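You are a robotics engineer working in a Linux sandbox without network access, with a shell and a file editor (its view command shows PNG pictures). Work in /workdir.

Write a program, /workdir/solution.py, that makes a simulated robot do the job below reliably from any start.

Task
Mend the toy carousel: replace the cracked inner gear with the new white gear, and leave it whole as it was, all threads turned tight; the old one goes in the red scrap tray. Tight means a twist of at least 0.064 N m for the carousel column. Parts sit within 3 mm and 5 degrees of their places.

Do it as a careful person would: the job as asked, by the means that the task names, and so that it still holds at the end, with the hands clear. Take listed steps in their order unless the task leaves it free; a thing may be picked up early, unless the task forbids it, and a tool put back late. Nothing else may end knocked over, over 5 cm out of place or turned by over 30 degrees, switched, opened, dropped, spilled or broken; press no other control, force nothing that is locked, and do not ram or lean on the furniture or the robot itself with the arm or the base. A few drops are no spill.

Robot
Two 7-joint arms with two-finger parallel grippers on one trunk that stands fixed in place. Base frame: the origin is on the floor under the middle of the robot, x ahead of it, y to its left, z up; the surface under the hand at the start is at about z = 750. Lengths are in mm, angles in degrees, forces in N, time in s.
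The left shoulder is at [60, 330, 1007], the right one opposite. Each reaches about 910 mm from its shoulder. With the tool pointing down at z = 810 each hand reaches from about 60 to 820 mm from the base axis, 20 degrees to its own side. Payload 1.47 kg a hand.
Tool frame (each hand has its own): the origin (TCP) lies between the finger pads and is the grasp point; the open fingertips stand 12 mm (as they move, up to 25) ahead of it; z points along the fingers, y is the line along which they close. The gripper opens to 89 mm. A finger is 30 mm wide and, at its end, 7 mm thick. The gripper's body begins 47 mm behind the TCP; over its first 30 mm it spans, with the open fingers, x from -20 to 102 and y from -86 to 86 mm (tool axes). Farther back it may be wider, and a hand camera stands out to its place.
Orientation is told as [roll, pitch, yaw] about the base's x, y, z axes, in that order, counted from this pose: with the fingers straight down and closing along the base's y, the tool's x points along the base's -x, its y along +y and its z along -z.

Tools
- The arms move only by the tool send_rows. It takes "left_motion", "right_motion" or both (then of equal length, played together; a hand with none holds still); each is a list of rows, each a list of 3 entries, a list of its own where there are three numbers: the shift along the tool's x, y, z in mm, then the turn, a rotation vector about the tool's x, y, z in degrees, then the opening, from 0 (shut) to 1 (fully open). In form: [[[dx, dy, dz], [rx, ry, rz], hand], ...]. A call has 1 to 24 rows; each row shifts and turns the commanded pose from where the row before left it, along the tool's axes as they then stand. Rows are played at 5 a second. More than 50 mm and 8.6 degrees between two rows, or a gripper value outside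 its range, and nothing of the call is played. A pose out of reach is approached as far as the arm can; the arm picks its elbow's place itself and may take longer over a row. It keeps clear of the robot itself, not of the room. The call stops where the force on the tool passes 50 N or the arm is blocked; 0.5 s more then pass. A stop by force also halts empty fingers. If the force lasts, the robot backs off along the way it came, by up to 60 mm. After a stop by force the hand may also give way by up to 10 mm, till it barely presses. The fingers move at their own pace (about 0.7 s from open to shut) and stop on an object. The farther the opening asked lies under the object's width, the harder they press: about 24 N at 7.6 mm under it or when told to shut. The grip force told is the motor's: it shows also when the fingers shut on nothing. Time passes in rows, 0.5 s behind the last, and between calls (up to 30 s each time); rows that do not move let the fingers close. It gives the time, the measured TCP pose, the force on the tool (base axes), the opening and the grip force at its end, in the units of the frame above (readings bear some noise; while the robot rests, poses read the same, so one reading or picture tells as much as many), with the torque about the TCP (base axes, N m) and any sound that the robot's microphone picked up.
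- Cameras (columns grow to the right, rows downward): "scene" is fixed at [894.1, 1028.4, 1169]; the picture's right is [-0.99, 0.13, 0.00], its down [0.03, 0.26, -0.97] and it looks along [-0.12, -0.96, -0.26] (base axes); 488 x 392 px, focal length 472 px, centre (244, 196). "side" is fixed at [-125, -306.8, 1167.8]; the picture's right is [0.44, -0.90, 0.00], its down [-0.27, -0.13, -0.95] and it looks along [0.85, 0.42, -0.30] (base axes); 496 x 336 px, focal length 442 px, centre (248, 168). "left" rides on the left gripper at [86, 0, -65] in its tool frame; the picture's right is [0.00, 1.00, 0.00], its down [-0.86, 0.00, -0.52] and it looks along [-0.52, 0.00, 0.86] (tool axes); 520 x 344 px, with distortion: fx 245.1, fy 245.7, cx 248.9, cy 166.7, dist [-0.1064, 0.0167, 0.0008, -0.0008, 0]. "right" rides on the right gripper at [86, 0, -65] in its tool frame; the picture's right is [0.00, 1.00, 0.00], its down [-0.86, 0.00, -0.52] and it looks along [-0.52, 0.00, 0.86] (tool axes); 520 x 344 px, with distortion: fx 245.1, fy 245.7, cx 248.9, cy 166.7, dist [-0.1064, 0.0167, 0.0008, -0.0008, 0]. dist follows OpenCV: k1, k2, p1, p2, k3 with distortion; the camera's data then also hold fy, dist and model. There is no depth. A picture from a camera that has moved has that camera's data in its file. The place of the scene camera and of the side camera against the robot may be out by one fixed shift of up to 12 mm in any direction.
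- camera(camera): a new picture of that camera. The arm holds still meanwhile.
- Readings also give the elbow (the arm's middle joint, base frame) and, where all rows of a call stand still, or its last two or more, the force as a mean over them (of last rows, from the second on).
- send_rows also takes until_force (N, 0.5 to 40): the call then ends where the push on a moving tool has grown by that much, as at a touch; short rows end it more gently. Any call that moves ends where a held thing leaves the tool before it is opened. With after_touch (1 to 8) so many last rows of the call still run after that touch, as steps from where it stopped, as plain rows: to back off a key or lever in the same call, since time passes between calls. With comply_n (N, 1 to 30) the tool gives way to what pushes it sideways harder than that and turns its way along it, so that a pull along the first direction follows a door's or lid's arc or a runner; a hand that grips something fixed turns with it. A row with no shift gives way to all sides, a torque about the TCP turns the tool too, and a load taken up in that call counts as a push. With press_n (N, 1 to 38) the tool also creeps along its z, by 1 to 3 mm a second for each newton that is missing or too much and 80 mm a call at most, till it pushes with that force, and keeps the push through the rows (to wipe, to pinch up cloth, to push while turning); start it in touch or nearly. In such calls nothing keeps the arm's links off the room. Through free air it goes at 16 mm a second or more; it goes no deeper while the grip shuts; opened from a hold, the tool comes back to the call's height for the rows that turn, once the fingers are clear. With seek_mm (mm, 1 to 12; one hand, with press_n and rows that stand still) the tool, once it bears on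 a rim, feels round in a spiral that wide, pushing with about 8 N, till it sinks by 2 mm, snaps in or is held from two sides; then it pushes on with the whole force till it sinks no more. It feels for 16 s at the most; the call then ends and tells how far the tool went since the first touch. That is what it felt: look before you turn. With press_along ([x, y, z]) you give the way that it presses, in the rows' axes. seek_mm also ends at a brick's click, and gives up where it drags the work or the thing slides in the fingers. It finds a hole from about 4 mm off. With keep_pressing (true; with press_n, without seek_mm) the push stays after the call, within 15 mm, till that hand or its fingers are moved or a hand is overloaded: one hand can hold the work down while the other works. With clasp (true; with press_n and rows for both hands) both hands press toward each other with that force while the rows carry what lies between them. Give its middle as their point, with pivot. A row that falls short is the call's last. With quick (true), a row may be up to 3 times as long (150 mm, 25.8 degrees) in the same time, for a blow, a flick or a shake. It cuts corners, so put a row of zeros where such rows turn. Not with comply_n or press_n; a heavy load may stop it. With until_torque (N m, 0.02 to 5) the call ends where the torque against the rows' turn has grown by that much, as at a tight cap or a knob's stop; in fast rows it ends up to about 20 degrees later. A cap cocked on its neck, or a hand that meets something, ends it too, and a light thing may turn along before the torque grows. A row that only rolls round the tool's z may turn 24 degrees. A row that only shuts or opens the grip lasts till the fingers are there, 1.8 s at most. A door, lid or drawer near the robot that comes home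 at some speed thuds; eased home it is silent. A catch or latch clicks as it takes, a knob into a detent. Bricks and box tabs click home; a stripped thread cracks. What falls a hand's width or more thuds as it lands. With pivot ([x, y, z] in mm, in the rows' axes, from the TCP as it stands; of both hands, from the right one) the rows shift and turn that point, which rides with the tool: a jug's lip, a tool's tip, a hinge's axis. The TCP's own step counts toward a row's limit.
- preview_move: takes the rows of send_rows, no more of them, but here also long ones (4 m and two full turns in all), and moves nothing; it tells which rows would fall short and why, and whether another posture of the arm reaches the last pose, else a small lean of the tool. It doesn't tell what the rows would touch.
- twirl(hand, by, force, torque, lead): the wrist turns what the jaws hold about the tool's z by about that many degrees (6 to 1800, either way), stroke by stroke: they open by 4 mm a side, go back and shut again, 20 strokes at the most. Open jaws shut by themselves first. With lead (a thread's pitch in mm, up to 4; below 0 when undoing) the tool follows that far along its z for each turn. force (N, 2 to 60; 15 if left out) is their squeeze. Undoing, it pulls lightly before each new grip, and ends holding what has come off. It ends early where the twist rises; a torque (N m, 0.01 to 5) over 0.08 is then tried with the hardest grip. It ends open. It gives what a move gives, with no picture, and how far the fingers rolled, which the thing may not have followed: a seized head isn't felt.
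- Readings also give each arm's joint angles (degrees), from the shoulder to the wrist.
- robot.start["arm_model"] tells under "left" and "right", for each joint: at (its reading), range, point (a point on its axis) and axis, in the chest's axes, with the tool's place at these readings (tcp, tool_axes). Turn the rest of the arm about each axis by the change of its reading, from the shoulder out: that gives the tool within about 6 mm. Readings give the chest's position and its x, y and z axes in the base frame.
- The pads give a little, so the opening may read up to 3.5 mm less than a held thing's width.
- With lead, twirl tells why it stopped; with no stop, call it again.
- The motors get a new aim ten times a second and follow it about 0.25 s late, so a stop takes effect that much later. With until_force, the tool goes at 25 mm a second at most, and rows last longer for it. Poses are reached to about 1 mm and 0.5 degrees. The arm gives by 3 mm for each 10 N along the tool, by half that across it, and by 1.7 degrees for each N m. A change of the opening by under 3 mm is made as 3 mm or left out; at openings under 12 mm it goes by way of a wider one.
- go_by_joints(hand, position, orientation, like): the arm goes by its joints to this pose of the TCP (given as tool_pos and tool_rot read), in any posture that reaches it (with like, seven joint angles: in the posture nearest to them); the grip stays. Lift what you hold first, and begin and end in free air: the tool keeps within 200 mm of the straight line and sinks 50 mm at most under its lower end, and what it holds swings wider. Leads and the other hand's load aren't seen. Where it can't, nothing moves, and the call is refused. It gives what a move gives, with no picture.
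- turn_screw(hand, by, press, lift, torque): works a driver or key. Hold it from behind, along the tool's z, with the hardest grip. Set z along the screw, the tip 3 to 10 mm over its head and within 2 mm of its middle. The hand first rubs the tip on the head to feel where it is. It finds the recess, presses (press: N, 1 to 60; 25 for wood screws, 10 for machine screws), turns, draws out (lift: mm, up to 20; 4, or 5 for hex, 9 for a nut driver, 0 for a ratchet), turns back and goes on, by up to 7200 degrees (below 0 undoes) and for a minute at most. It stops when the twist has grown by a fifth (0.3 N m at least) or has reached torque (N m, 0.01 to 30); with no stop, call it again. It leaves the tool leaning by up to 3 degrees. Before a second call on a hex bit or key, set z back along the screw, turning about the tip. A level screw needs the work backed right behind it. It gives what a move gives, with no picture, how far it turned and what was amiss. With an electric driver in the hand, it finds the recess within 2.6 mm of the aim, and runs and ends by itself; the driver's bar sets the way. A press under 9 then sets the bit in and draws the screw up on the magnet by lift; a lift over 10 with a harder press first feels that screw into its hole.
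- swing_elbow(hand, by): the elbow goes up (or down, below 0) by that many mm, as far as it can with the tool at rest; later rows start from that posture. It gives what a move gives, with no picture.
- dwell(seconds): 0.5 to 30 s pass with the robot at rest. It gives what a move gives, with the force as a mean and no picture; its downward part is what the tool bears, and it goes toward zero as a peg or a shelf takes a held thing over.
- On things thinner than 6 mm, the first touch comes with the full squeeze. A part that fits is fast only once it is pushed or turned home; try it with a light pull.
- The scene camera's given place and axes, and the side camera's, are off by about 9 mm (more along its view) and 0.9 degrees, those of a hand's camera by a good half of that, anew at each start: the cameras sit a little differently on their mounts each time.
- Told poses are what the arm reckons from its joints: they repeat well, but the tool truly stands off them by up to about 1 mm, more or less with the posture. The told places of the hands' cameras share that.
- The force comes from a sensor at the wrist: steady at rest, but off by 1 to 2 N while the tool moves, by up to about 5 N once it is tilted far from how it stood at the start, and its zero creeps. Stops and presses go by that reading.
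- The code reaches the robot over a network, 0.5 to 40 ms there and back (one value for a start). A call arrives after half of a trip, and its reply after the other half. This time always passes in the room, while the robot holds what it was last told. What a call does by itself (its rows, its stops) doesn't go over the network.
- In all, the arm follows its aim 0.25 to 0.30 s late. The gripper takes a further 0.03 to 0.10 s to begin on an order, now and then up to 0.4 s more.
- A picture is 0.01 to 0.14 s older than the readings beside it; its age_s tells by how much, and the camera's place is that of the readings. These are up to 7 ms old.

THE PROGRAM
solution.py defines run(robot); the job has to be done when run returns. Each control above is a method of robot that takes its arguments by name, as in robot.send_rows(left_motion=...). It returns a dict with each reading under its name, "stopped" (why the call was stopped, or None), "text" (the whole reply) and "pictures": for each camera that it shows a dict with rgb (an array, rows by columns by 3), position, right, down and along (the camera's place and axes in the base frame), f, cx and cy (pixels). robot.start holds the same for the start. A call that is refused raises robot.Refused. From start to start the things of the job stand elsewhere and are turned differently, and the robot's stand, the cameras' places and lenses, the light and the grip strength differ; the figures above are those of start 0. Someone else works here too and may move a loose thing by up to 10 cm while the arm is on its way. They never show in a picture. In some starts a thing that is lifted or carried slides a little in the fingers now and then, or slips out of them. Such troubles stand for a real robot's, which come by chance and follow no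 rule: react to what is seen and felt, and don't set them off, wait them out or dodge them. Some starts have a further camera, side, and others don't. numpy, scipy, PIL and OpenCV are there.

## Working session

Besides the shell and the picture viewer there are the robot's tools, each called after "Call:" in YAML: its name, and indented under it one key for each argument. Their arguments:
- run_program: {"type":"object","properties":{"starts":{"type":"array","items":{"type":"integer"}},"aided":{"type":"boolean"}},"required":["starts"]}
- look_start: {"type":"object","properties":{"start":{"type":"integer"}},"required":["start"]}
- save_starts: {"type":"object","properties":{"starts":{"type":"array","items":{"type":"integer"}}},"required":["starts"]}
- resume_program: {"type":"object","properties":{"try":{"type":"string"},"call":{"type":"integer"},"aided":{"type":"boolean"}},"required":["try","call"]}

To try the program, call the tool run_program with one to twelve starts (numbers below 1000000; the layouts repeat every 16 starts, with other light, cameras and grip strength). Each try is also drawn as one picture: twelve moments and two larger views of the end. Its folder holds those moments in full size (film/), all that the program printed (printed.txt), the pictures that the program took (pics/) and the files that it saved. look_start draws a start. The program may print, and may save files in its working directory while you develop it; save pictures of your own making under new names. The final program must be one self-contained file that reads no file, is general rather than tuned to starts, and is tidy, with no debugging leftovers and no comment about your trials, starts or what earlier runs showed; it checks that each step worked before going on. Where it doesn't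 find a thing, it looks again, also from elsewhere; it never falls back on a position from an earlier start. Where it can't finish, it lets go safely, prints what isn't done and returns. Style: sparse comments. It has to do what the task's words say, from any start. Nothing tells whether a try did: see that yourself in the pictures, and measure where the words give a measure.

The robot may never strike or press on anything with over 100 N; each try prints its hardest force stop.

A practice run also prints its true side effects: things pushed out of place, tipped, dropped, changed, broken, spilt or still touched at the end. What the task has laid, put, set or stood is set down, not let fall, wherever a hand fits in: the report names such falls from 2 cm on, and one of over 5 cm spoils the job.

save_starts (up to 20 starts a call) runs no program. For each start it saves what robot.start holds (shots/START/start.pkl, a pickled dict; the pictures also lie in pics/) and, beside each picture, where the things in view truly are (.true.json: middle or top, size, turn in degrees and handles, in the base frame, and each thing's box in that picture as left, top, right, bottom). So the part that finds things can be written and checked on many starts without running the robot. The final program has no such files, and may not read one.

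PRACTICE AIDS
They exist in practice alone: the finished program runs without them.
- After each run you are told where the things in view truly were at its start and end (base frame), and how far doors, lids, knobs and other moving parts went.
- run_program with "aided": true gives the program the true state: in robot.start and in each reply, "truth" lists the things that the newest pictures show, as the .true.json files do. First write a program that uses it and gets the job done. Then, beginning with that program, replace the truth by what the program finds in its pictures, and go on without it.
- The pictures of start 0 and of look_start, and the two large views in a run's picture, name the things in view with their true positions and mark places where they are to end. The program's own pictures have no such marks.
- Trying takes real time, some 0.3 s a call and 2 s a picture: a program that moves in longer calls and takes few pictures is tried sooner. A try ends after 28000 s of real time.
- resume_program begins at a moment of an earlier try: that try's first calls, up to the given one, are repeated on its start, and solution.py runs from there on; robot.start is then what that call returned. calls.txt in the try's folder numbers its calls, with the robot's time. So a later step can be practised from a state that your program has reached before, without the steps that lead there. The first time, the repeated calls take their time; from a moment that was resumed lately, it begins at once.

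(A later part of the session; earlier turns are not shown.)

```bash
cd /workdir; ls; wc -l src/*.py; cat src/a_head.py src/b_parts.py
```

```text
dev
pics
runs
shots
solution.py
src
start0
   74 src/a_head.py
  145 src/b_parts.py
  267 src/c_view.py
  113 src/d_scene.py
  144 src/e_arm.py
  753 src/f_job.py
 1496 total
"""Mend the toy carousel: take it apart, swap the cracked gear for the white one, rebuild it."""
from dataclasses import dataclass

import cv2
import numpy as np
from scipy import ndimage
from scipy.optimize import least_squares
from scipy.spatial.transform import Rotation

TABLE = 750.0
FULL_OPEN = 88.7
DOWN = np.diag([-1.0, 1.0, -1.0])


class Stuck(Exception):
    pass


def wrap(angle, period=360.0):
    return (angle + period / 2) % period - period / 2


def norm(v):
    return np.linalg.norm(v, axis=-1)


def at(xy, z):
    return np.array([xy[0], xy[1], z], float)


def heading(degrees):
    a = np.radians(degrees)
    return np.stack([np.cos(a), np.sin(a)], -1)


def bearing(v):
    return np.degrees(np.arctan2(v[..., 1], v[..., 0]))


def circle(radius, z, degrees):
    xy = radius * heading(degrees)
    return np.concatenate([xy, np.full(xy.shape[:-1] + (1,), float(z))], -1)


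def grid(centre, half, step):
    ticks = step * np.arange(-(half // step), half // step + 1)
    return np.stack(np.meshgrid(ticks, ticks, indexing="ij"), -1).reshape(-1, 2) + centre[:2]


def ramp(x, zero, one):
    return np.clip((x - zero) / (one - zero), 0, 1)


def tool_axes(roll, pitch, yaw):
    return Rotation.from_euler("xyz", [roll, pitch, yaw], degrees=True).as_matrix() @ DOWN


# A part's pose is [x, y, z of its foot, yaw, lean about x, lean about y].
def upright(xy, z, yaw=0.0):
    return np.array([xy[0], xy[1], z, yaw, 0, 0], float)


def pose_axes(pose):
    return Rotation.from_euler("zxy", pose[3:], degrees=True).as_matrix()


def placed(points, pose):
    return points @ pose_axes(pose).T + pose[:3]


def lean(pose):
    return norm(pose[4:])


# ---------------------------------------------------------------- the parts

@dataclass(frozen=True)
class Ring:
    """A painted upright tube; a part's shape is a few of these."""
    paint: str
    outer: float
    low: float
    high: float
    inner: float = 0.0
    x: float = 0.0
    y: float = 0.0


@dataclass(frozen=True)
class Part:
    name: str
    shape: tuple
    seat: float = 0.0    # its foot over the table when built in
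    entry: float = 0.0   # its foot over the table where it first meets the spindle, pin or peg
    grip: float = 0.0    # the TCP over its foot
    width: float = 0.0   # between the fingers

    @property
    def radius(self):
        return max(ring.outer for ring in self.shape)

    @property
    def height(self):
        return max(ring.high for ring in self.shape)


def gear(name, paint):
    shape = (Ring(paint, 19.4, 0, 6), Ring(paint, 6.8, 6, 24.5, 1.9), Ring("bore", 1.9, 6, 24.5))
    return Part(name, shape, seat=20, entry=42, grip=33.5, width=14)


PIN_RADIUS = 35.7
BASE = Part("base", (Ring("green", 70, 0, 28, 60.5), Ring("green", 65, 28, 35, 60.5),
                     Ring("grey", 60.5, 0, 20), Ring("plain", 4, 20, 96), Ring("plain", 3, 96, 108)))
MOTOR = Ring("tan", 5.5, 20, 27, x=29.3, y=-24.3)
OLD_GEAR = gear("cracked gear", "tan")
NEW_GEAR = gear("white gear", "white")
WHEEL = Part("drive wheel", (Ring("blue", 8, 0, 12), Ring("blue", 28.7, 12, 18.2),
                             Ring("blue", 11, 18.2, 54, 4), Ring("bore", 4, 18.2, 54)),
             seat=20, entry=109, grip=57.5, width=21.5)
COVER = Part("cover", (Ring("green", 69.8, 0, 28.5, 12), Ring("gold", 21, 28.5, 43, 12),
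                       Ring("plain", 12, 0, 43)),
             seat=28, entry=108, grip=54.4, width=42)
PLATFORM = Part("platform", (Ring("yellow", 76, 0, 5), Ring("gold", 16, 5, 21.5, 4.2),
                             Ring("bore", 4.2, 5, 21.5)),
                seat=74, entry=108, grip=31.3, width=32)
COLUMN = Part("column", (Ring("gold", 15, 0, 14), Ring("teal", 15, 14, 62), Ring("gold", 15, 62, 70),
                         Ring("gold", 6, 70, 76), Ring("gold", 3.5, 76, 84)),
              seat=96, entry=108, grip=68, width=30)
CANOPY = Part("canopy", (Ring("plain", 80, 0, 11), Ring("plain", 55, 11, 28), Ring("plain", 12, 28, 65)),
              seat=158, entry=181, grip=69, width=22.8)
HORSE_RADIUS, HORSE_HEIGHT = 58.0, 63.0
ROOF_RIM, ROOF_SLOPE = 10.5, 0.42


def lifted(part, by, x=0.0):
    return tuple(Ring(r.paint, r.outer, r.low + by, r.high + by, r.inner, r.x + x, r.y) for r in part.shape)


def first_hit(shape, eye, rays):
    """The distance along each unit ray to the shape, and the paint that it meets."""
    depth, paint = np.full(len(rays), np.inf), np.full(len(rays), "", object)
    flat = (rays[:, :2] ** 2).sum(1) + 1e-12
    for ring in shape:
        start = eye[:2] - (ring.x, ring.y)
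        middle = -(rays[:, :2] @ start) / flat
        miss = start @ start - flat * middle ** 2
        outer, inner = (np.sqrt(np.maximum(r * r - miss, 0) / flat) for r in (ring.outer, ring.inner))
        ends = np.sort(np.subtract([ring.low, ring.high], eye[2]) / (rays[:, 2:] + 1e-12))
        enter = np.maximum(ends[:, 0], middle - outer)
        enter = np.where(abs(enter - middle) < inner, middle + inner, enter)
        hit = (enter < np.minimum(ends[:, 1], middle + outer)) & (enter < depth)
        depth[hit], paint[hit] = enter[hit], ring.paint
    return depth, paint


@dataclass
class Outline:
    """Points on the visible edges of a part, in its own frame, with the paint on either side."""
    points: np.ndarray
    across: np.ndarray
    ahead: np.ndarray
    behind: np.ndarray

    def only(self, keep):
        return Outline(self.points[keep], self.across[keep], self.ahead[keep], self.behind[keep])


def outline_of(shape, eye):
    points, along = [], []
    rims = {(ring.x, ring.y, r, z) for ring in shape for r in (ring.inner, ring.outer)
            for z in (ring.low, ring.high) if r}
    for x, y, r, z in sorted(rims):
        angles = np.linspace(0, 360, int(np.clip(3 * r, 16, 90)), endpoint=False)
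        points.append(circle(r, z, angles) + (x, y, 0))
        along.append(circle(1, 0, angles + 90))
    for ring in shape:
        away = eye[:2] - (ring.x, ring.y)
        if norm(away) > ring.outer:
            sides = bearing(away) + np.degrees(np.arccos(ring.outer / norm(away))) * np.array([-1, 1])
            for z in np.arange(ring.low + 2, ring.high - 1, 2.5):
                points.append(circle(ring.outer, z, sides) + (ring.x, ring.y, 0))
                along.append(np.array([[0, 0, 1.0]] * 2))
    points, along = np.vstack(points), np.vstack(along)
    distance = norm(points - eye)
    rays = (points - eye) / distance[:, None]
    across = np.cross(rays, along)
    across /= norm(across)[:, None]
    (depth_a, ahead), (depth_b, behind) = (first_hit(shape, eye, rays + side * across) for side in (0.002, -0.002))
    _, far_ahead = first_hit(shape, eye, rays + 0.008 * across)
    _, far_behind = first_hit(shape, eye, rays - 0.008 * across)
    keep = (ahead != behind) & (np.maximum(depth_a, depth_b) > distance - 2.5)
    keep &= (ahead == far_ahead) & (behind == far_behind) & (ahead != "plain") & (behind != "plain")
    return Outline(points, across, ahead, behind).only(keep)


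def canopy_outline(eye):
    """The seams between the stripes and the rim; a red stripe begins at yaw 0."""
    points, along, ahead, behind = [], [], [], []
    for k in range(12):
        stripe, before = ("red", "white") if k % 2 == 0 else ("white", "red")
        for r in np.linspace(26, 75, 9):
            points.append(circle(r, ROOF_RIM + (80 - r) * ROOF_SLOPE, 30.0 * k))
            along.append(circle(1, -ROOF_SLOPE, 30.0 * k))
            ahead.append(before)
            behind.append(stripe)
        for angle in 30.0 * k + np.linspace(5, 25, 4):
            points.append(circle(80, ROOF_RIM, angle))
            along.append(circle(1, 0, angle + 90))
            ahead.append("")
            behind.append(stripe)
    points = np.array(points)
    across = np.cross(points - eye, along)
    outline = Outline(points, across / norm(across)[:, None], np.array(ahead, object), np.array(behind, object))
    outward = ((eye - points)[:, :2] * points[:, :2]).sum(1) / norm(points[:, :2])
    rise = eye[2] - points[:, 2]
    return outline.only((rise > -0.6 * outward) & ((outline.ahead != "") | (outward < 0.05 * rise)))
```

```bash
cd /workdir; cat src/c_view.py
```

```text
# ---------------------------------------------------------------- pictures

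class View:
    """A picture with its camera's model, corrected by `mount` (shift and turn in the camera's axes)."""

    def __init__(self, picture, mount=np.zeros(6), gains=np.ones(3)):
        self.picture = picture
        self.rgb = np.asarray(picture["rgb"], np.float32)[..., :3]
        self.focal = np.array([picture["f"], picture.get("fy") or picture["f"]])
        self.centre = np.array([picture["cx"], picture["cy"]])
        self.lens = list(picture.get("dist", np.zeros(5)))
        self.aim(mount)
        self.clear = np.pad(np.ones(np.subtract(self.rgb.shape[:2], 6), np.float32), 3)
        self.light = (self.rgb / 255) ** 2.2
        self.tint(gains)

    def aim(self, mount):
        told = np.array([self.picture[k] for k in ("right", "down", "along")], float).T
        self.eye = np.array(self.picture["position"], float) + told @ mount[:3]
        self.axes = told @ Rotation.from_rotvec(mount[3:6], degrees=True).as_matrix()
        return self

    def tint(self, gains):
        smooth = cv2.GaussianBlur(self.rgb, (0, 0), 0.7) * np.float32(gains)
        self.hue, _, self.value = cv2.split(cv2.cvtColor(smooth, cv2.COLOR_RGB2HSV))
        self.saturation = (self.value - smooth.min(2)) / (self.value + 6)
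        self.paints = {}

    def paint(self, name):
        """How much each pixel looks like this paint, from 0 to 1."""
        if name not in self.paints:
            if name in HUES:
                middle, spread, blur, least = HUES[name]
                match = ramp(abs(wrap(self.hue - middle)), spread + blur, spread)
                match = match * ramp(self.saturation, least / 2, least)
            elif name in ("white", "grey"):
                match = ramp(self.saturation, 0.24, 0.12)
                if name == "white":
                    match = match * ramp(self.value / (ndimage.grey_erosion(self.value, 15) + 1), 0.7, 1.3)
            elif name == "teal":
                match = np.maximum(ramp(abs(self.hue - 170), 110, 85), ramp(self.saturation, 0.3, 0.1) * 0.7)
                match = match * (1 - self.paint("blue"))
            elif name == "bore":
                match = ramp(self.value / (ndimage.grey_closing(self.value, 25) + 1), 0.8, 0.5)
            else:
                match = np.zeros_like(self.value)
            self.paints[name] = match.astype(np.float32)
        return self.paints[name]

    def project(self, points):
        local = (points - self.eye) @ self.axes
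        depth = np.maximum(local[..., 2], 1.0)
        x, y = local[..., 0] / depth, local[..., 1] / depth
        k1, k2, p1, p2, k3 = self.lens
        r2 = x * x + y * y
        near = np.minimum(r2, 2.5)
        scale = 1 + near * (k1 + near * (k2 + near * k3))
        u = x * scale + 2 * p1 * x * y + p2 * (near + 2 * x * x)
        v = y * scale + 2 * p2 * x * y + p1 * (near + 2 * y * y)
        return np.clip(np.stack([u, v], -1) * self.focal + self.centre, -3000, 3000)

    def sample(self, image, pixels):
        flat = pixels.reshape(-1, pixels.shape[-2], 2).astype(np.float32)
        return cv2.remap(image, flat, None, cv2.INTER_LINEAR).reshape(pixels.shape[:-1] + image.shape[2:])

    def hide(self, points):
        """Leave out what lies behind the hull of these points."""
        hull = cv2.convexHull(np.round(self.project(points)).astype(np.int32))
        cv2.fillConvexPoly(self.clear, hull, 0)
        cv2.polylines(self.clear, [hull], True, 0, 4)

    def hide_fingers(self, tcp, axes, opening):
        # each block has two ends: half its width, its thickness, its place along the tool
        for block in (((12, 9, 25), (12, 9, -15)), ((17, 16, 6), (17, 16, -25)), ((22, 22, -16), (22, 50, -48))):
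            for side in (-1, 1):
                corners = [(x, side * (opening / 2 + y), z)
                           for half, thick, z in block for x in (-half, half) for y in (0, thick)]
                self.hide(np.array(corners) @ axes.T + tcp)

    def hide_part(self, part, pose):
        angles = np.arange(0, 360, 10.0)
        for ring in part.shape:
            self.hide(placed(np.vstack([circle(ring.outer + 1, z, angles) for z in (ring.low, ring.high)]), pose))


# middle hue, half width, soft margin, least saturation
HUES = {"red": (357, 9, 6, 0.4), "wood": (39, 10, 4, 0.2), "gold": (44, 14, 15, 0.35), "tan": (46, 12, 10, 0.3),
        "yellow": (52, 9, 4, 0.25), "green": (132, 45, 27, 0.16), "blue": (215, 14, 10, 0.35)}


WARM = ("gold", "yellow", "")
KIN = {"yellow": "gold"}


def outline_in(view, shape, pose):
    eye = (view.eye - pose[:3]) @ pose_axes(pose)
    return canopy_outline(eye) if shape is CANOPY.shape else outline_of(shape, eye)


def paint_lead(view, outline, pixels):
    """How much more these pixels (..., point, 2) look like each point's paint ahead than the one behind."""
    lead = np.zeros(pixels.shape[:-1], np.float32)
    for name in set(outline.ahead) | set(outline.behind):
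        sign = (outline.ahead == name).astype(np.float32) - (outline.behind == name)
        if name:
            lead[..., sign != 0] += sign[sign != 0] * view.sample(view.paint(name), pixels[..., sign != 0, :])
    return lead


def likeness(view, outline, pose, shifts, gap):
    """How well the outline fits the picture's paints and edges at each sideways shift, from 0 to 1."""
    moves = np.pad(shifts, ((0, 0), (0, 1)))[:, None]
    pixels = [view.project(placed(outline.points + side * gap * outline.across, pose) + moves)
              for side in (3, 1, -1, -3)]
    ahead, behind = pixels[1:3]
    colours = np.stack([view.sample(view.rgb, each) for each in pixels])
    steps = norm(np.diff(colours, axis=0)) / (norm(colours[1:3]).mean(0) + 20)
    edge = np.clip((steps[1] - (steps[0] + steps[2]) / 2) / 0.08, -1, 1)
    for side, names in ((ahead, outline.ahead), (behind, outline.behind)):
        for name in set(names) - {"", "bore", "grey"}:
            edge[:, names == name] *= view.sample(view.paint(KIN.get(name, name)), side[:, names == name])
    contrast = np.clip(paint_lead(view, outline, ahead) - paint_lead(view, outline, behind), -1, 1)
    telling = ~(np.isin(outline.ahead, WARM) & np.isin(outline.behind, WARM))
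    match = np.where(telling, (contrast + edge) / 2, edge)
    clear = view.sample(view.clear, ahead) * view.sample(view.clear, behind)
    return (match * clear).sum(1) / np.maximum(clear.sum(1), 0.4 * len(telling) + 1)


def edge_marks(view, outline, pose, span):
    """The picture's edges next to the outline: the points kept, their pixels and their normals."""
    pixels = view.project(placed(outline.points, pose))
    normal = view.project(placed(outline.points + 0.1 * outline.across, pose)) - pixels
    normal /= norm(normal)[:, None] + 1e-9
    steps = np.arange(-span - 2.5, span + 2.6, 0.5)
    line = pixels + steps[:, None, None] * normal
    profile = sum(view.sample(view.light, line + side * normal[:, ::-1] * (1, -1)) for side in (-1, 0, 1)) / 3
    slope = norm(profile[7:-3] - profile[3:-7]) / (norm(profile).mean(0) + 0.003)
    lead = paint_lead(view, outline, line)
    weight = 0.12 + np.clip(lead[10:] - lead[:-10], -0.1, 1)
    padded = np.pad(slope, ((1, 1), (0, 0)), constant_values=9)
    peak = (slope >= padded[2:]) & (slope >= padded[:-2]) & (slope > 0.12)
    score = peak * np.sqrt(slope) * weight
    best, each = score.argmax(0), np.arange(len(pixels))
    before, top, after = (padded[best + k, each] for k in range(3))
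    offset = steps[5:-5][best] + 0.25 * (before - after) / np.minimum(before - 2 * top + after, -1e-6)
    marks = pixels + offset[:, None] * normal
    keep = (score[best, each] > 0.04) & (view.sample(view.clear, marks) > 0.9)
    return outline.points[keep], marks[keep], normal[keep]


def misses(view, marks, pose):
    points, pixels, normal = marks
    return ((view.project(placed(points, pose)) - pixels) * normal).sum(1)


# The ways in which a pose may differ from the guess, one to a row.
STANDING = np.diag([20, 20, 0.3, 0, 0, 0])[:3]
LOOSE = np.diag([10, 10, 6, 0, 4, 4])[[0, 1, 2, 4, 5]]


def refine(view, shape, guess, slack=STANDING):
    """Fit the shape to the picture's edges; gives the pose and how alike they are then."""
    if shape is CANOPY.shape or MOTOR in shape:
        slack = np.vstack([slack, [0, 0, 0, 10, 0, 0]])
    change, pose = np.zeros(len(slack)), guess
    for span in (5, 3, 2):
        outline = outline_in(view, shape, pose)
        marks = edge_marks(view, outline, pose, span) if len(outline.points) > 8 else ((),)
        if len(marks[0]) < 10:
            return pose, 0.0
        change = least_squares(lambda c: np.r_[soften(misses(view, marks, guess + c @ slack), span / 4), c],
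                               change, x_scale=1 / np.maximum(norm(slack), 1), max_nfev=25).x
        pose = guess + change @ slack
    gap = max(1.2, norm(view.eye - pose[:3]) / 130)
    return pose, likeness(view, outline, pose, np.zeros((1, 2)), gap)[0]


def soften(errors, scale):
    return np.sign(errors) * np.sqrt(np.log1p((errors / scale) ** 2))


def matches(view, shape, guess, radius, slack=STANDING):
    """The refined fits within `radius` of the guess with their scores, the best first."""
    candidates = []
    rim = circle(max(30, shape[0].outer), 20, np.arange(0, 360, 30.0))
    for tile in grid(guess, radius + 24, 50):
        pose = np.r_[tile, guess[2:]]
        if view.sample(view.clear, view.project(placed(rim, pose))).any():
            candidates.append(best_shift(view, shape, pose, min(radius, 25)))
    candidates.sort(key=lambda c: -c[1])
    fits = [refine(view, shape, pose, slack) for pose, score in candidates[:5] if score > 0.6 * candidates[0][1] > 0]
    return sorted(fits, key=lambda fit: -fit[1]) or [(guess, 0.0)]


def spot(view, shape, guess, radius, slack=STANDING):
    return matches(view, shape, guess, radius, slack)[0]


def still_there(view, shape, pose):
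    """Whether what little shows of a mostly hidden shape is where it was."""
    outline = outline_in(view, shape, pose)
    outline = outline.only(view.sample(view.clear, view.project(placed(outline.points, pose))) > 0.9)
    if len(outline.points) < 10:
        return False
    shifts = grid(np.zeros(2), 8, 1)
    scores = likeness(view, outline, pose, shifts, 1.5)
    return scores[norm(shifts) < 2.5].max() > max(0.22, 0.85 * scores.max())


def best_shift(view, shape, pose, half):
    shifts = grid(np.zeros(2), half, 2.5 if half > 8 else 1.25)
    if shape is CANOPY.shape:
        waves = stripe_waves(view, np.pad(shifts, ((0, 0), (0, 1))) + pose[:3])
        best = abs(waves).argmax()
        yaw = pose[3] + wrap(np.degrees(np.angle(waves[best])) / 6 - 15 - pose[3], 60)
        return np.r_[pose[:2] + shifts[best], pose[2], yaw, pose[4:]], abs(waves[best])
    outline = outline_in(view, shape, pose)
    if len(outline.points) < 8:
        return pose, 0.0
    scores = likeness(view, outline.only(slice(None, None, 1 + len(outline.points) // 120)), pose, shifts,
                      2.2 if half > 8 else 1.4)
    return np.r_[pose[:2] + shifts[scores.argmax()], pose[2:]], scores.max()


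def stripe_waves(view, feet):
    """The six-fold swing of red around a canopy with its foot at each of these places."""
    angles = np.arange(0, 360, 7.5)
    rings = np.vstack([circle(r, ROOF_RIM + (80 - r) * ROOF_SLOPE, angles) for r in (32, 52, 73)])
    pixels = view.project(feet[:, None] + rings)
    swing = (view.sample(view.paint("red"), pixels) - view.sample(view.paint("white"), pixels))
    swing *= view.sample(view.clear, pixels)
    return swing @ np.tile(np.exp(6j * np.radians(angles)), 3) / len(rings) * np.pi / 2


class GripPrint:
    """How a held part looks right after the grip, so that a later picture shows how far it slid down."""

    def __init__(self, view, shape, pose, tcp, axes):
        flat = grid(np.zeros(2), 1.1, 0.006)
        side = round(np.sqrt(len(flat)))
        rays = np.c_[flat, np.ones(len(flat))] @ view.axes.T
        rays /= norm(rays)[:, None]
        depth = np.minimum(first_hit(shape, (view.eye - pose[:3]) @ pose_axes(pose), rays @ pose_axes(pose))[0], 999)
        points = view.eye + rays * depth[:, None]
        on = (depth < 999) & (view.sample(view.clear, view.project(points).reshape(side, side, 2)).ravel() > 0.9)
        first = np.flatnonzero(on[:-2 * side])
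        pairs = np.vstack([np.c_[first, first + step] for step in (2, 2 * side)])
        pairs = pairs[on[pairs[:, 1]] & (abs(np.diff(depth[pairs])[:, 0]) < 12)]
        pairs = pairs[::1 + len(pairs) // 20000]
        self.points = (points[pairs.T] - tcp) @ axes
        steps = self.steps(view, tcp, axes, np.zeros(1))[0]
        strongest = np.argsort(-norm(steps))[:1500]
        self.points, self.look = self.points[:, strongest], steps[strongest].ravel()

    def steps(self, view, tcp, axes, drops):
        points = self.points @ axes.T + tcp - np.outer(drops, (0, 0, 1))[:, None, None]
        ends = view.sample(np.log(cv2.GaussianBlur(view.rgb, (0, 0), 0.9) + 20), view.project(points))
        return np.tanh(3 * (ends[:, 1] - ends[:, 0]))

    def drop(self, view, tcp, axes):
        """How far the part hangs lower than at the grip, and how well the two pictures agree then."""
        drops = np.arange(-5, 12, 0.25)
        steps = self.steps(view, tcp, axes, drops).reshape(len(drops), -1)
        match = steps @ self.look / (norm(steps) * norm(self.look) + 1e-9)
        return drops[match.argmax()], match.max()
```

```bash
cd /workdir; cat src/d_scene.py src/e_arm.py
```

```text
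def find_canopy(views):
    """The best place for the canopy on the whole carousel in any of these views, and how striped it is."""
    feet = np.pad(grid(np.array([500.0, 0.0]), 900, 8), ((0, 0), (0, 1)), constant_values=TABLE + CANOPY.seat)
    feet = feet[(feet[:, 0] > 100) & (feet[:, 0] < 950)]
    strength = [np.concatenate([abs(stripe_waves(view, batch)) for batch in np.array_split(feet, 12)])
                for view in views]
    strength = np.max(strength, axis=0)
    return feet[strength.argmax(), :2], strength.max()


def calibrate(views, poses):
    """The hand camera's mounting error and the canopy's pose that best explain its fits in all views."""
    sets = [(view, edge_marks(view, outline_in(view, CANOPY.shape, pose), pose, 2), pose[3])
            for view, pose in zip(views, poses)]

    def errors(x):
        pose = np.r_[x[6:10], 0, 0]
        each = [misses(view.aim(x[:6]), marks, pose + (0, 0, 0, 60 * round((yaw - poses[0][3]) / 60), 0, 0))
                for view, marks, yaw in sets]
        return np.concatenate(each + [x[:6] / (20, 20, 30, 2, 2, 2), [x[8] - TABLE - CANOPY.seat]])

    x = least_squares(errors, np.r_[np.zeros(6), poses[0][:4]], loss="soft_l1", f_scale=0.5).x
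    x = least_squares(errors, x, loss="cauchy", f_scale=0.5).x
    return x[:6], np.r_[x[6:10], 0, 0], np.median(abs(errors(x)))


def white_balance(views, pose):
    angles = pose[3] + 45 + 60 * np.arange(6.0)
    points = np.vstack([circle(r, ROOF_RIM + (80 - r) * ROOF_SLOPE, angles) for r in range(40, 76, 7)]) + pose[:3]
    colours = np.vstack([view.sample(view.rgb, view.project(points)) for view in views])
    colours = colours[(colours.min(1) > 50) & (colours.max(1) < 245)]
    if len(colours) < 10:
        return np.ones(3)
    return np.clip((1.02, 1, 0.93) / np.median(colours / colours[:, 1:2], axis=0), 0.8, 1.25)


def horse_yaw(view, pose):
    """The bearing of one of the four horses on the platform, and how plainly they show."""
    angles = np.arange(0, 360, 3.0)
    rings = np.stack([circle(HORSE_RADIUS + out, 28, angles) for out in (-3, 0, 3)])
    pixels = view.project(rings + pose[:3])
    clear = view.sample(view.clear, pixels).mean(0)
    horse = 1 - view.sample(view.paint("gold"), pixels).mean(0)
    horse, clear = ((x * clear).reshape(4, -1).sum(0) for x in (horse, 1))
    wave = (horse / (clear + 0.1)) @ np.exp(4j * np.radians(angles[:30])) / 30
    return np.degrees(np.angle(wave)) / 4, abs(wave)


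class TableMap:
    """What the views show in the plane of the table top."""
    STEP = 4.0

    def __init__(self, views, centre, half=560):
        side = 2 * int(half // self.STEP) + 1
        self.cells = grid(centre, half, self.STEP).reshape(side, side, 2)
        self.views = views

    def seen(self, view, image, z):
        pixels = view.project(np.pad(self.cells, ((0, 0), (0, 0), (0, 1)), constant_values=z))
        return view.sample(image, pixels), view.sample(view.clear, pixels) > 0.9

    def bare(self):
        """Cells that are smooth wood in some view and nothing else, but for glare, in any; and the cells seen."""
        wood, other, rough, seen = np.zeros((4,) + self.cells.shape[:2])
        for view in self.views:
            tinted = (abs(view.hue - 40) < 13) & (view.saturation < 0.78)
            is_wood = tinted & (view.saturation > 0.4)
            usual = np.median(view.value[is_wood]) if is_wood.any() else 255
            is_wood |= tinted & (view.saturation > 0.24) & (view.value > usual)
            glare = (view.saturation < 0.4) & (tinted | (view.value > 0.9 * usual))
            level = np.log(view.value + 15)
            detail = ndimage.maximum_filter(abs(level - cv2.GaussianBlur(level, (0, 0), 2)), 5)
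            kinds, clear = self.seen(view, np.float32(np.dstack([is_wood, ~is_wood & ~glare, detail > 0.075])), TABLE)
            for count, kind in zip((wood, other, rough), np.moveaxis(kinds, -1, 0)):
                count += clear & (kind > 0.5)
            seen += clear
        taken = ndimage.binary_opening((other > 0) | (wood == 0) | (rough > seen / 2), np.ones((2, 2)))
        patches, _ = ndimage.label(taken)
        return ~taken | (np.bincount(patches.ravel())[patches] < 25), seen > 0

    def measure(self, known):
        """Work out the room around each cell and where the clutter is, given circles that aren't clutter."""
        bare, seen = self.bare()
        for xy, radius in known:
            bare |= norm(self.cells - xy) < radius
        self.room = ndimage.distance_transform_edt(bare) * self.STEP
        tops, _ = ndimage.label(self.room > 12)
        top = tops == np.bincount(tops[tops > 0]).argmax()
        hull = cv2.convexHull(np.argwhere(top)[:, ::-1].astype(np.int32))
        self.own_top = cv2.fillConvexPoly(np.zeros(top.shape, np.uint8), hull, 1) > 0
        self.clutter = self.cells[self.own_top & ndimage.binary_opening(~bare & seen, iterations=4)]

    def is_open(self, xy):
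        """Whether a part could stand here: on the table and not in the clutter."""
        near = norm(self.cells - xy[:2]) < 10
        return (self.room[near] > 0).any()

    def trays(self, paint):
        """The middle and yaw of each patch of this paint with a tray's size and shape, the likeliest first."""
        seen = [self.seen(view, view.paint(paint), TABLE + 12) for view in self.views]
        share = sum(match * clear for match, clear in seen) / (sum(clear for _, clear in seen) + 1e-3)
        patches, count = ndimage.label(ndimage.binary_opening(ndimage.binary_fill_holes(share > 0.5), iterations=4))
        found = []
        for k in range(1, count + 1):
            cells = self.cells[patches == k].astype(np.float32)
            middle, sides, yaw = cv2.minAreaRect(cells)
            short, long = np.sort(sides) + self.STEP
            flaw = abs(short - 102) + abs(long - 112) + 150 * abs(0.95 - len(cells) * self.STEP ** 2 / (short * long))
            if flaw < 70:
                found.append((flaw, np.array(middle), yaw))
        return [place for _, *place in sorted(found, key=lambda f: f[0])]


# ---------------------------------------------------------------- an arm

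class Mishap(Exception):
    """A step went wrong in a way that a new attempt can mend."""


class Arm:
    """One arm. Its tool is set by a yaw and a tilt; a tilt points the fingers toward the camera's side."""
    STRETCH = 643.0
    TWIST = 110.0

    def __init__(self, robot, name, readings):
        self.robot, self.name, self.readings = robot, name, readings
        self.side = 1 if name == "left" else -1
        self.shoulder = np.add(readings["chest position"], robot.start["arm_model"][name]["point"][0])
        self.mount, self.gains = np.zeros(6), np.ones(3)
        self.asked = self.opening
        self.sync()

    def read(self, what):
        return np.array(self.readings[f"{self.name}_{what}"], float)

    @property
    def tcp(self):
        return self.read("tool_pos")

    @property
    def axes(self):
        return tool_axes(*self.read("tool_rot"))

    @property
    def opening(self):
        return float(self.read("grip_width"))

    def call(self, control, **arguments):
        reply = getattr(self.robot, control)(**arguments)
        self.readings.update(reply)
        return reply

    def sync(self):
        """Take the measured pose as the one from which the next rows start."""
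        self.aim, self.aim_axes = self.tcp, self.axes
        _, self.tilt, yaw = self.read("tool_rot")
        wound = self.outward(self.aim) + self.side * self.read("joint angles")[6]
        self.yaw = wound + wrap(yaw - wound)

    def outward(self, xy):
        """The yaw that has the camera away from the shoulder and the wrist in the middle of its range."""
        return bearing(xy[..., :2] - self.shoulder[:2]) + 180

    def radius(self, xy):
        return norm(xy[..., :2] - self.shoulder[:2])

    def spare(self, tcp, yaw, tilt):
        """How much farther the arm could stretch at this pose."""
        fingers = tool_axes(0, tilt, yaw)[:, 2]
        flange = tcp - 247 * fingers - self.shoulder
        along = flange @ fingers
        return self.STRETCH - np.hypot(along, np.sqrt(norm(flange) ** 2 - along ** 2) - 76)

    def nearest(self, tcp, yaw, tilt):
        """This place, drawn toward the shoulder until it is within reach."""
        inward = at(heading(self.outward(tcp)), 0)
        for _ in range(8):
            tcp = tcp + inward * max(0, -self.spare(tcp, yaw, tilt))
        return tcp

    def send(self, rows, **options):
        rows = [[list(map(float, shift)), list(map(float, turn)), float(np.clip(self.asked / FULL_OPEN, 0, 1))]
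                for shift, turn in rows]
        for first in range(0, len(rows), 24):
            reply = self.call("send_rows", **{f"{self.name}_motion": rows[first:first + 24]}, **options)
            if reply["stopped"]:
                break
        return reply["stopped"]

    def move(self, tcp, yaw=None, tilt=None, step=40, **options):
        """Go in a straight line; gives the reason if it was stopped."""
        yaw = self.yaw if yaw is None else yaw
        tilt = self.tilt if tilt is None else tilt
        count = int(max(1, np.ceil(norm(tcp - self.aim) / step), np.ceil(np.hypot(yaw - self.yaw, tilt - self.tilt) / 7.5)))
        rows, place, axes = [], self.aim, self.aim_axes
        for share in np.arange(1, count + 1) / count:
            next_yaw, next_tilt = self.yaw + share * (yaw - self.yaw), self.tilt + share * (tilt - self.tilt)
            next_place, next_axes = self.aim + share * (tcp - self.aim), tool_axes(0, next_tilt, next_yaw)
            if share < 1 and step > 20:
                next_place = self.nearest(next_place, next_yaw, next_tilt)
            pieces = int(norm(next_place - place) // 49.5) + 1
            rows += [((next_place - place) @ axes / pieces, (0, 0, 0))] * (pieces - 1)
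            rows.append(((next_place - place) @ axes / pieces,
                         Rotation.from_matrix(axes.T @ next_axes).as_rotvec(degrees=True)))
            place, axes = next_place, next_axes
        stopped = self.send(rows, **options)
        if stopped or norm(self.tcp - tcp) > 4:
            self.sync()
            self.tilt = tilt if abs(self.tilt - tilt) < 1.5 else self.tilt
        else:
            drift = Rotation.from_matrix(axes.T @ self.axes).as_rotvec()
            self.aim, self.aim_axes = tcp + 0.3 * (self.tcp - tcp), axes @ Rotation.from_rotvec(0.3 * drift).as_matrix()
            self.yaw, self.tilt = yaw, tilt
        return stopped

    def roll(self, by, rate=22, **options):
        """Turn about the fingers' own axis, counterclockwise as seen from above."""
        count = int(np.ceil(abs(by) / rate))
        stopped = self.send([((0, 0, 0), (0, 0, -by / count))] * count, **options)
        if stopped or options:
            self.sync()
            self.tilt = 0.0
        else:
            self.aim_axes = self.aim_axes @ Rotation.from_euler("z", -by, degrees=True).as_matrix()
            self.yaw += by
        return stopped

    def rest(self, rows=1, **options):
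        return self.send([((0, 0, 0), (0, 0, 0))] * rows, **options)

    def twist(self):
        """The torque about the fingers' axis that resists a clockwise turn."""
        return -self.read("ft_torque") @ self.axes[:, 2]

    def grip(self, opening):
        self.asked = opening
        self.rest()

    def look(self):
        self.rest()
        picture = self.call("camera", camera=self.name)["pictures"][self.name]
        view = View(picture, self.mount, self.gains)
        view.hide_fingers(self.tcp, self.axes, self.opening)
        return view


def hand_hull(opening):
    """Points on the outside of the hand, in the tool's axes."""
    side = opening / 2
    points = [(x, sign * y, z) for sign in (-1, 1)
              for half, y, z in ((15, side + 8, 24), (15, side + 14, 0), (20, side + 22, -20), (22, side + 45, -47),
                                 (40, 60, -75), (40, 30, -75)) for x in (-half, 0, half)]
    points += [(x, y, -47) for x in (65, 102) for y in (-25, 0, 25)]
    return np.vstack([points] + [circle(48, z, np.arange(0, 360, 30.0)) for z in (-100, -130, -165, -200)]
                     + [circle(55, -247, np.arange(0, 360, 30.0)) - (76, 0, 0)])
```

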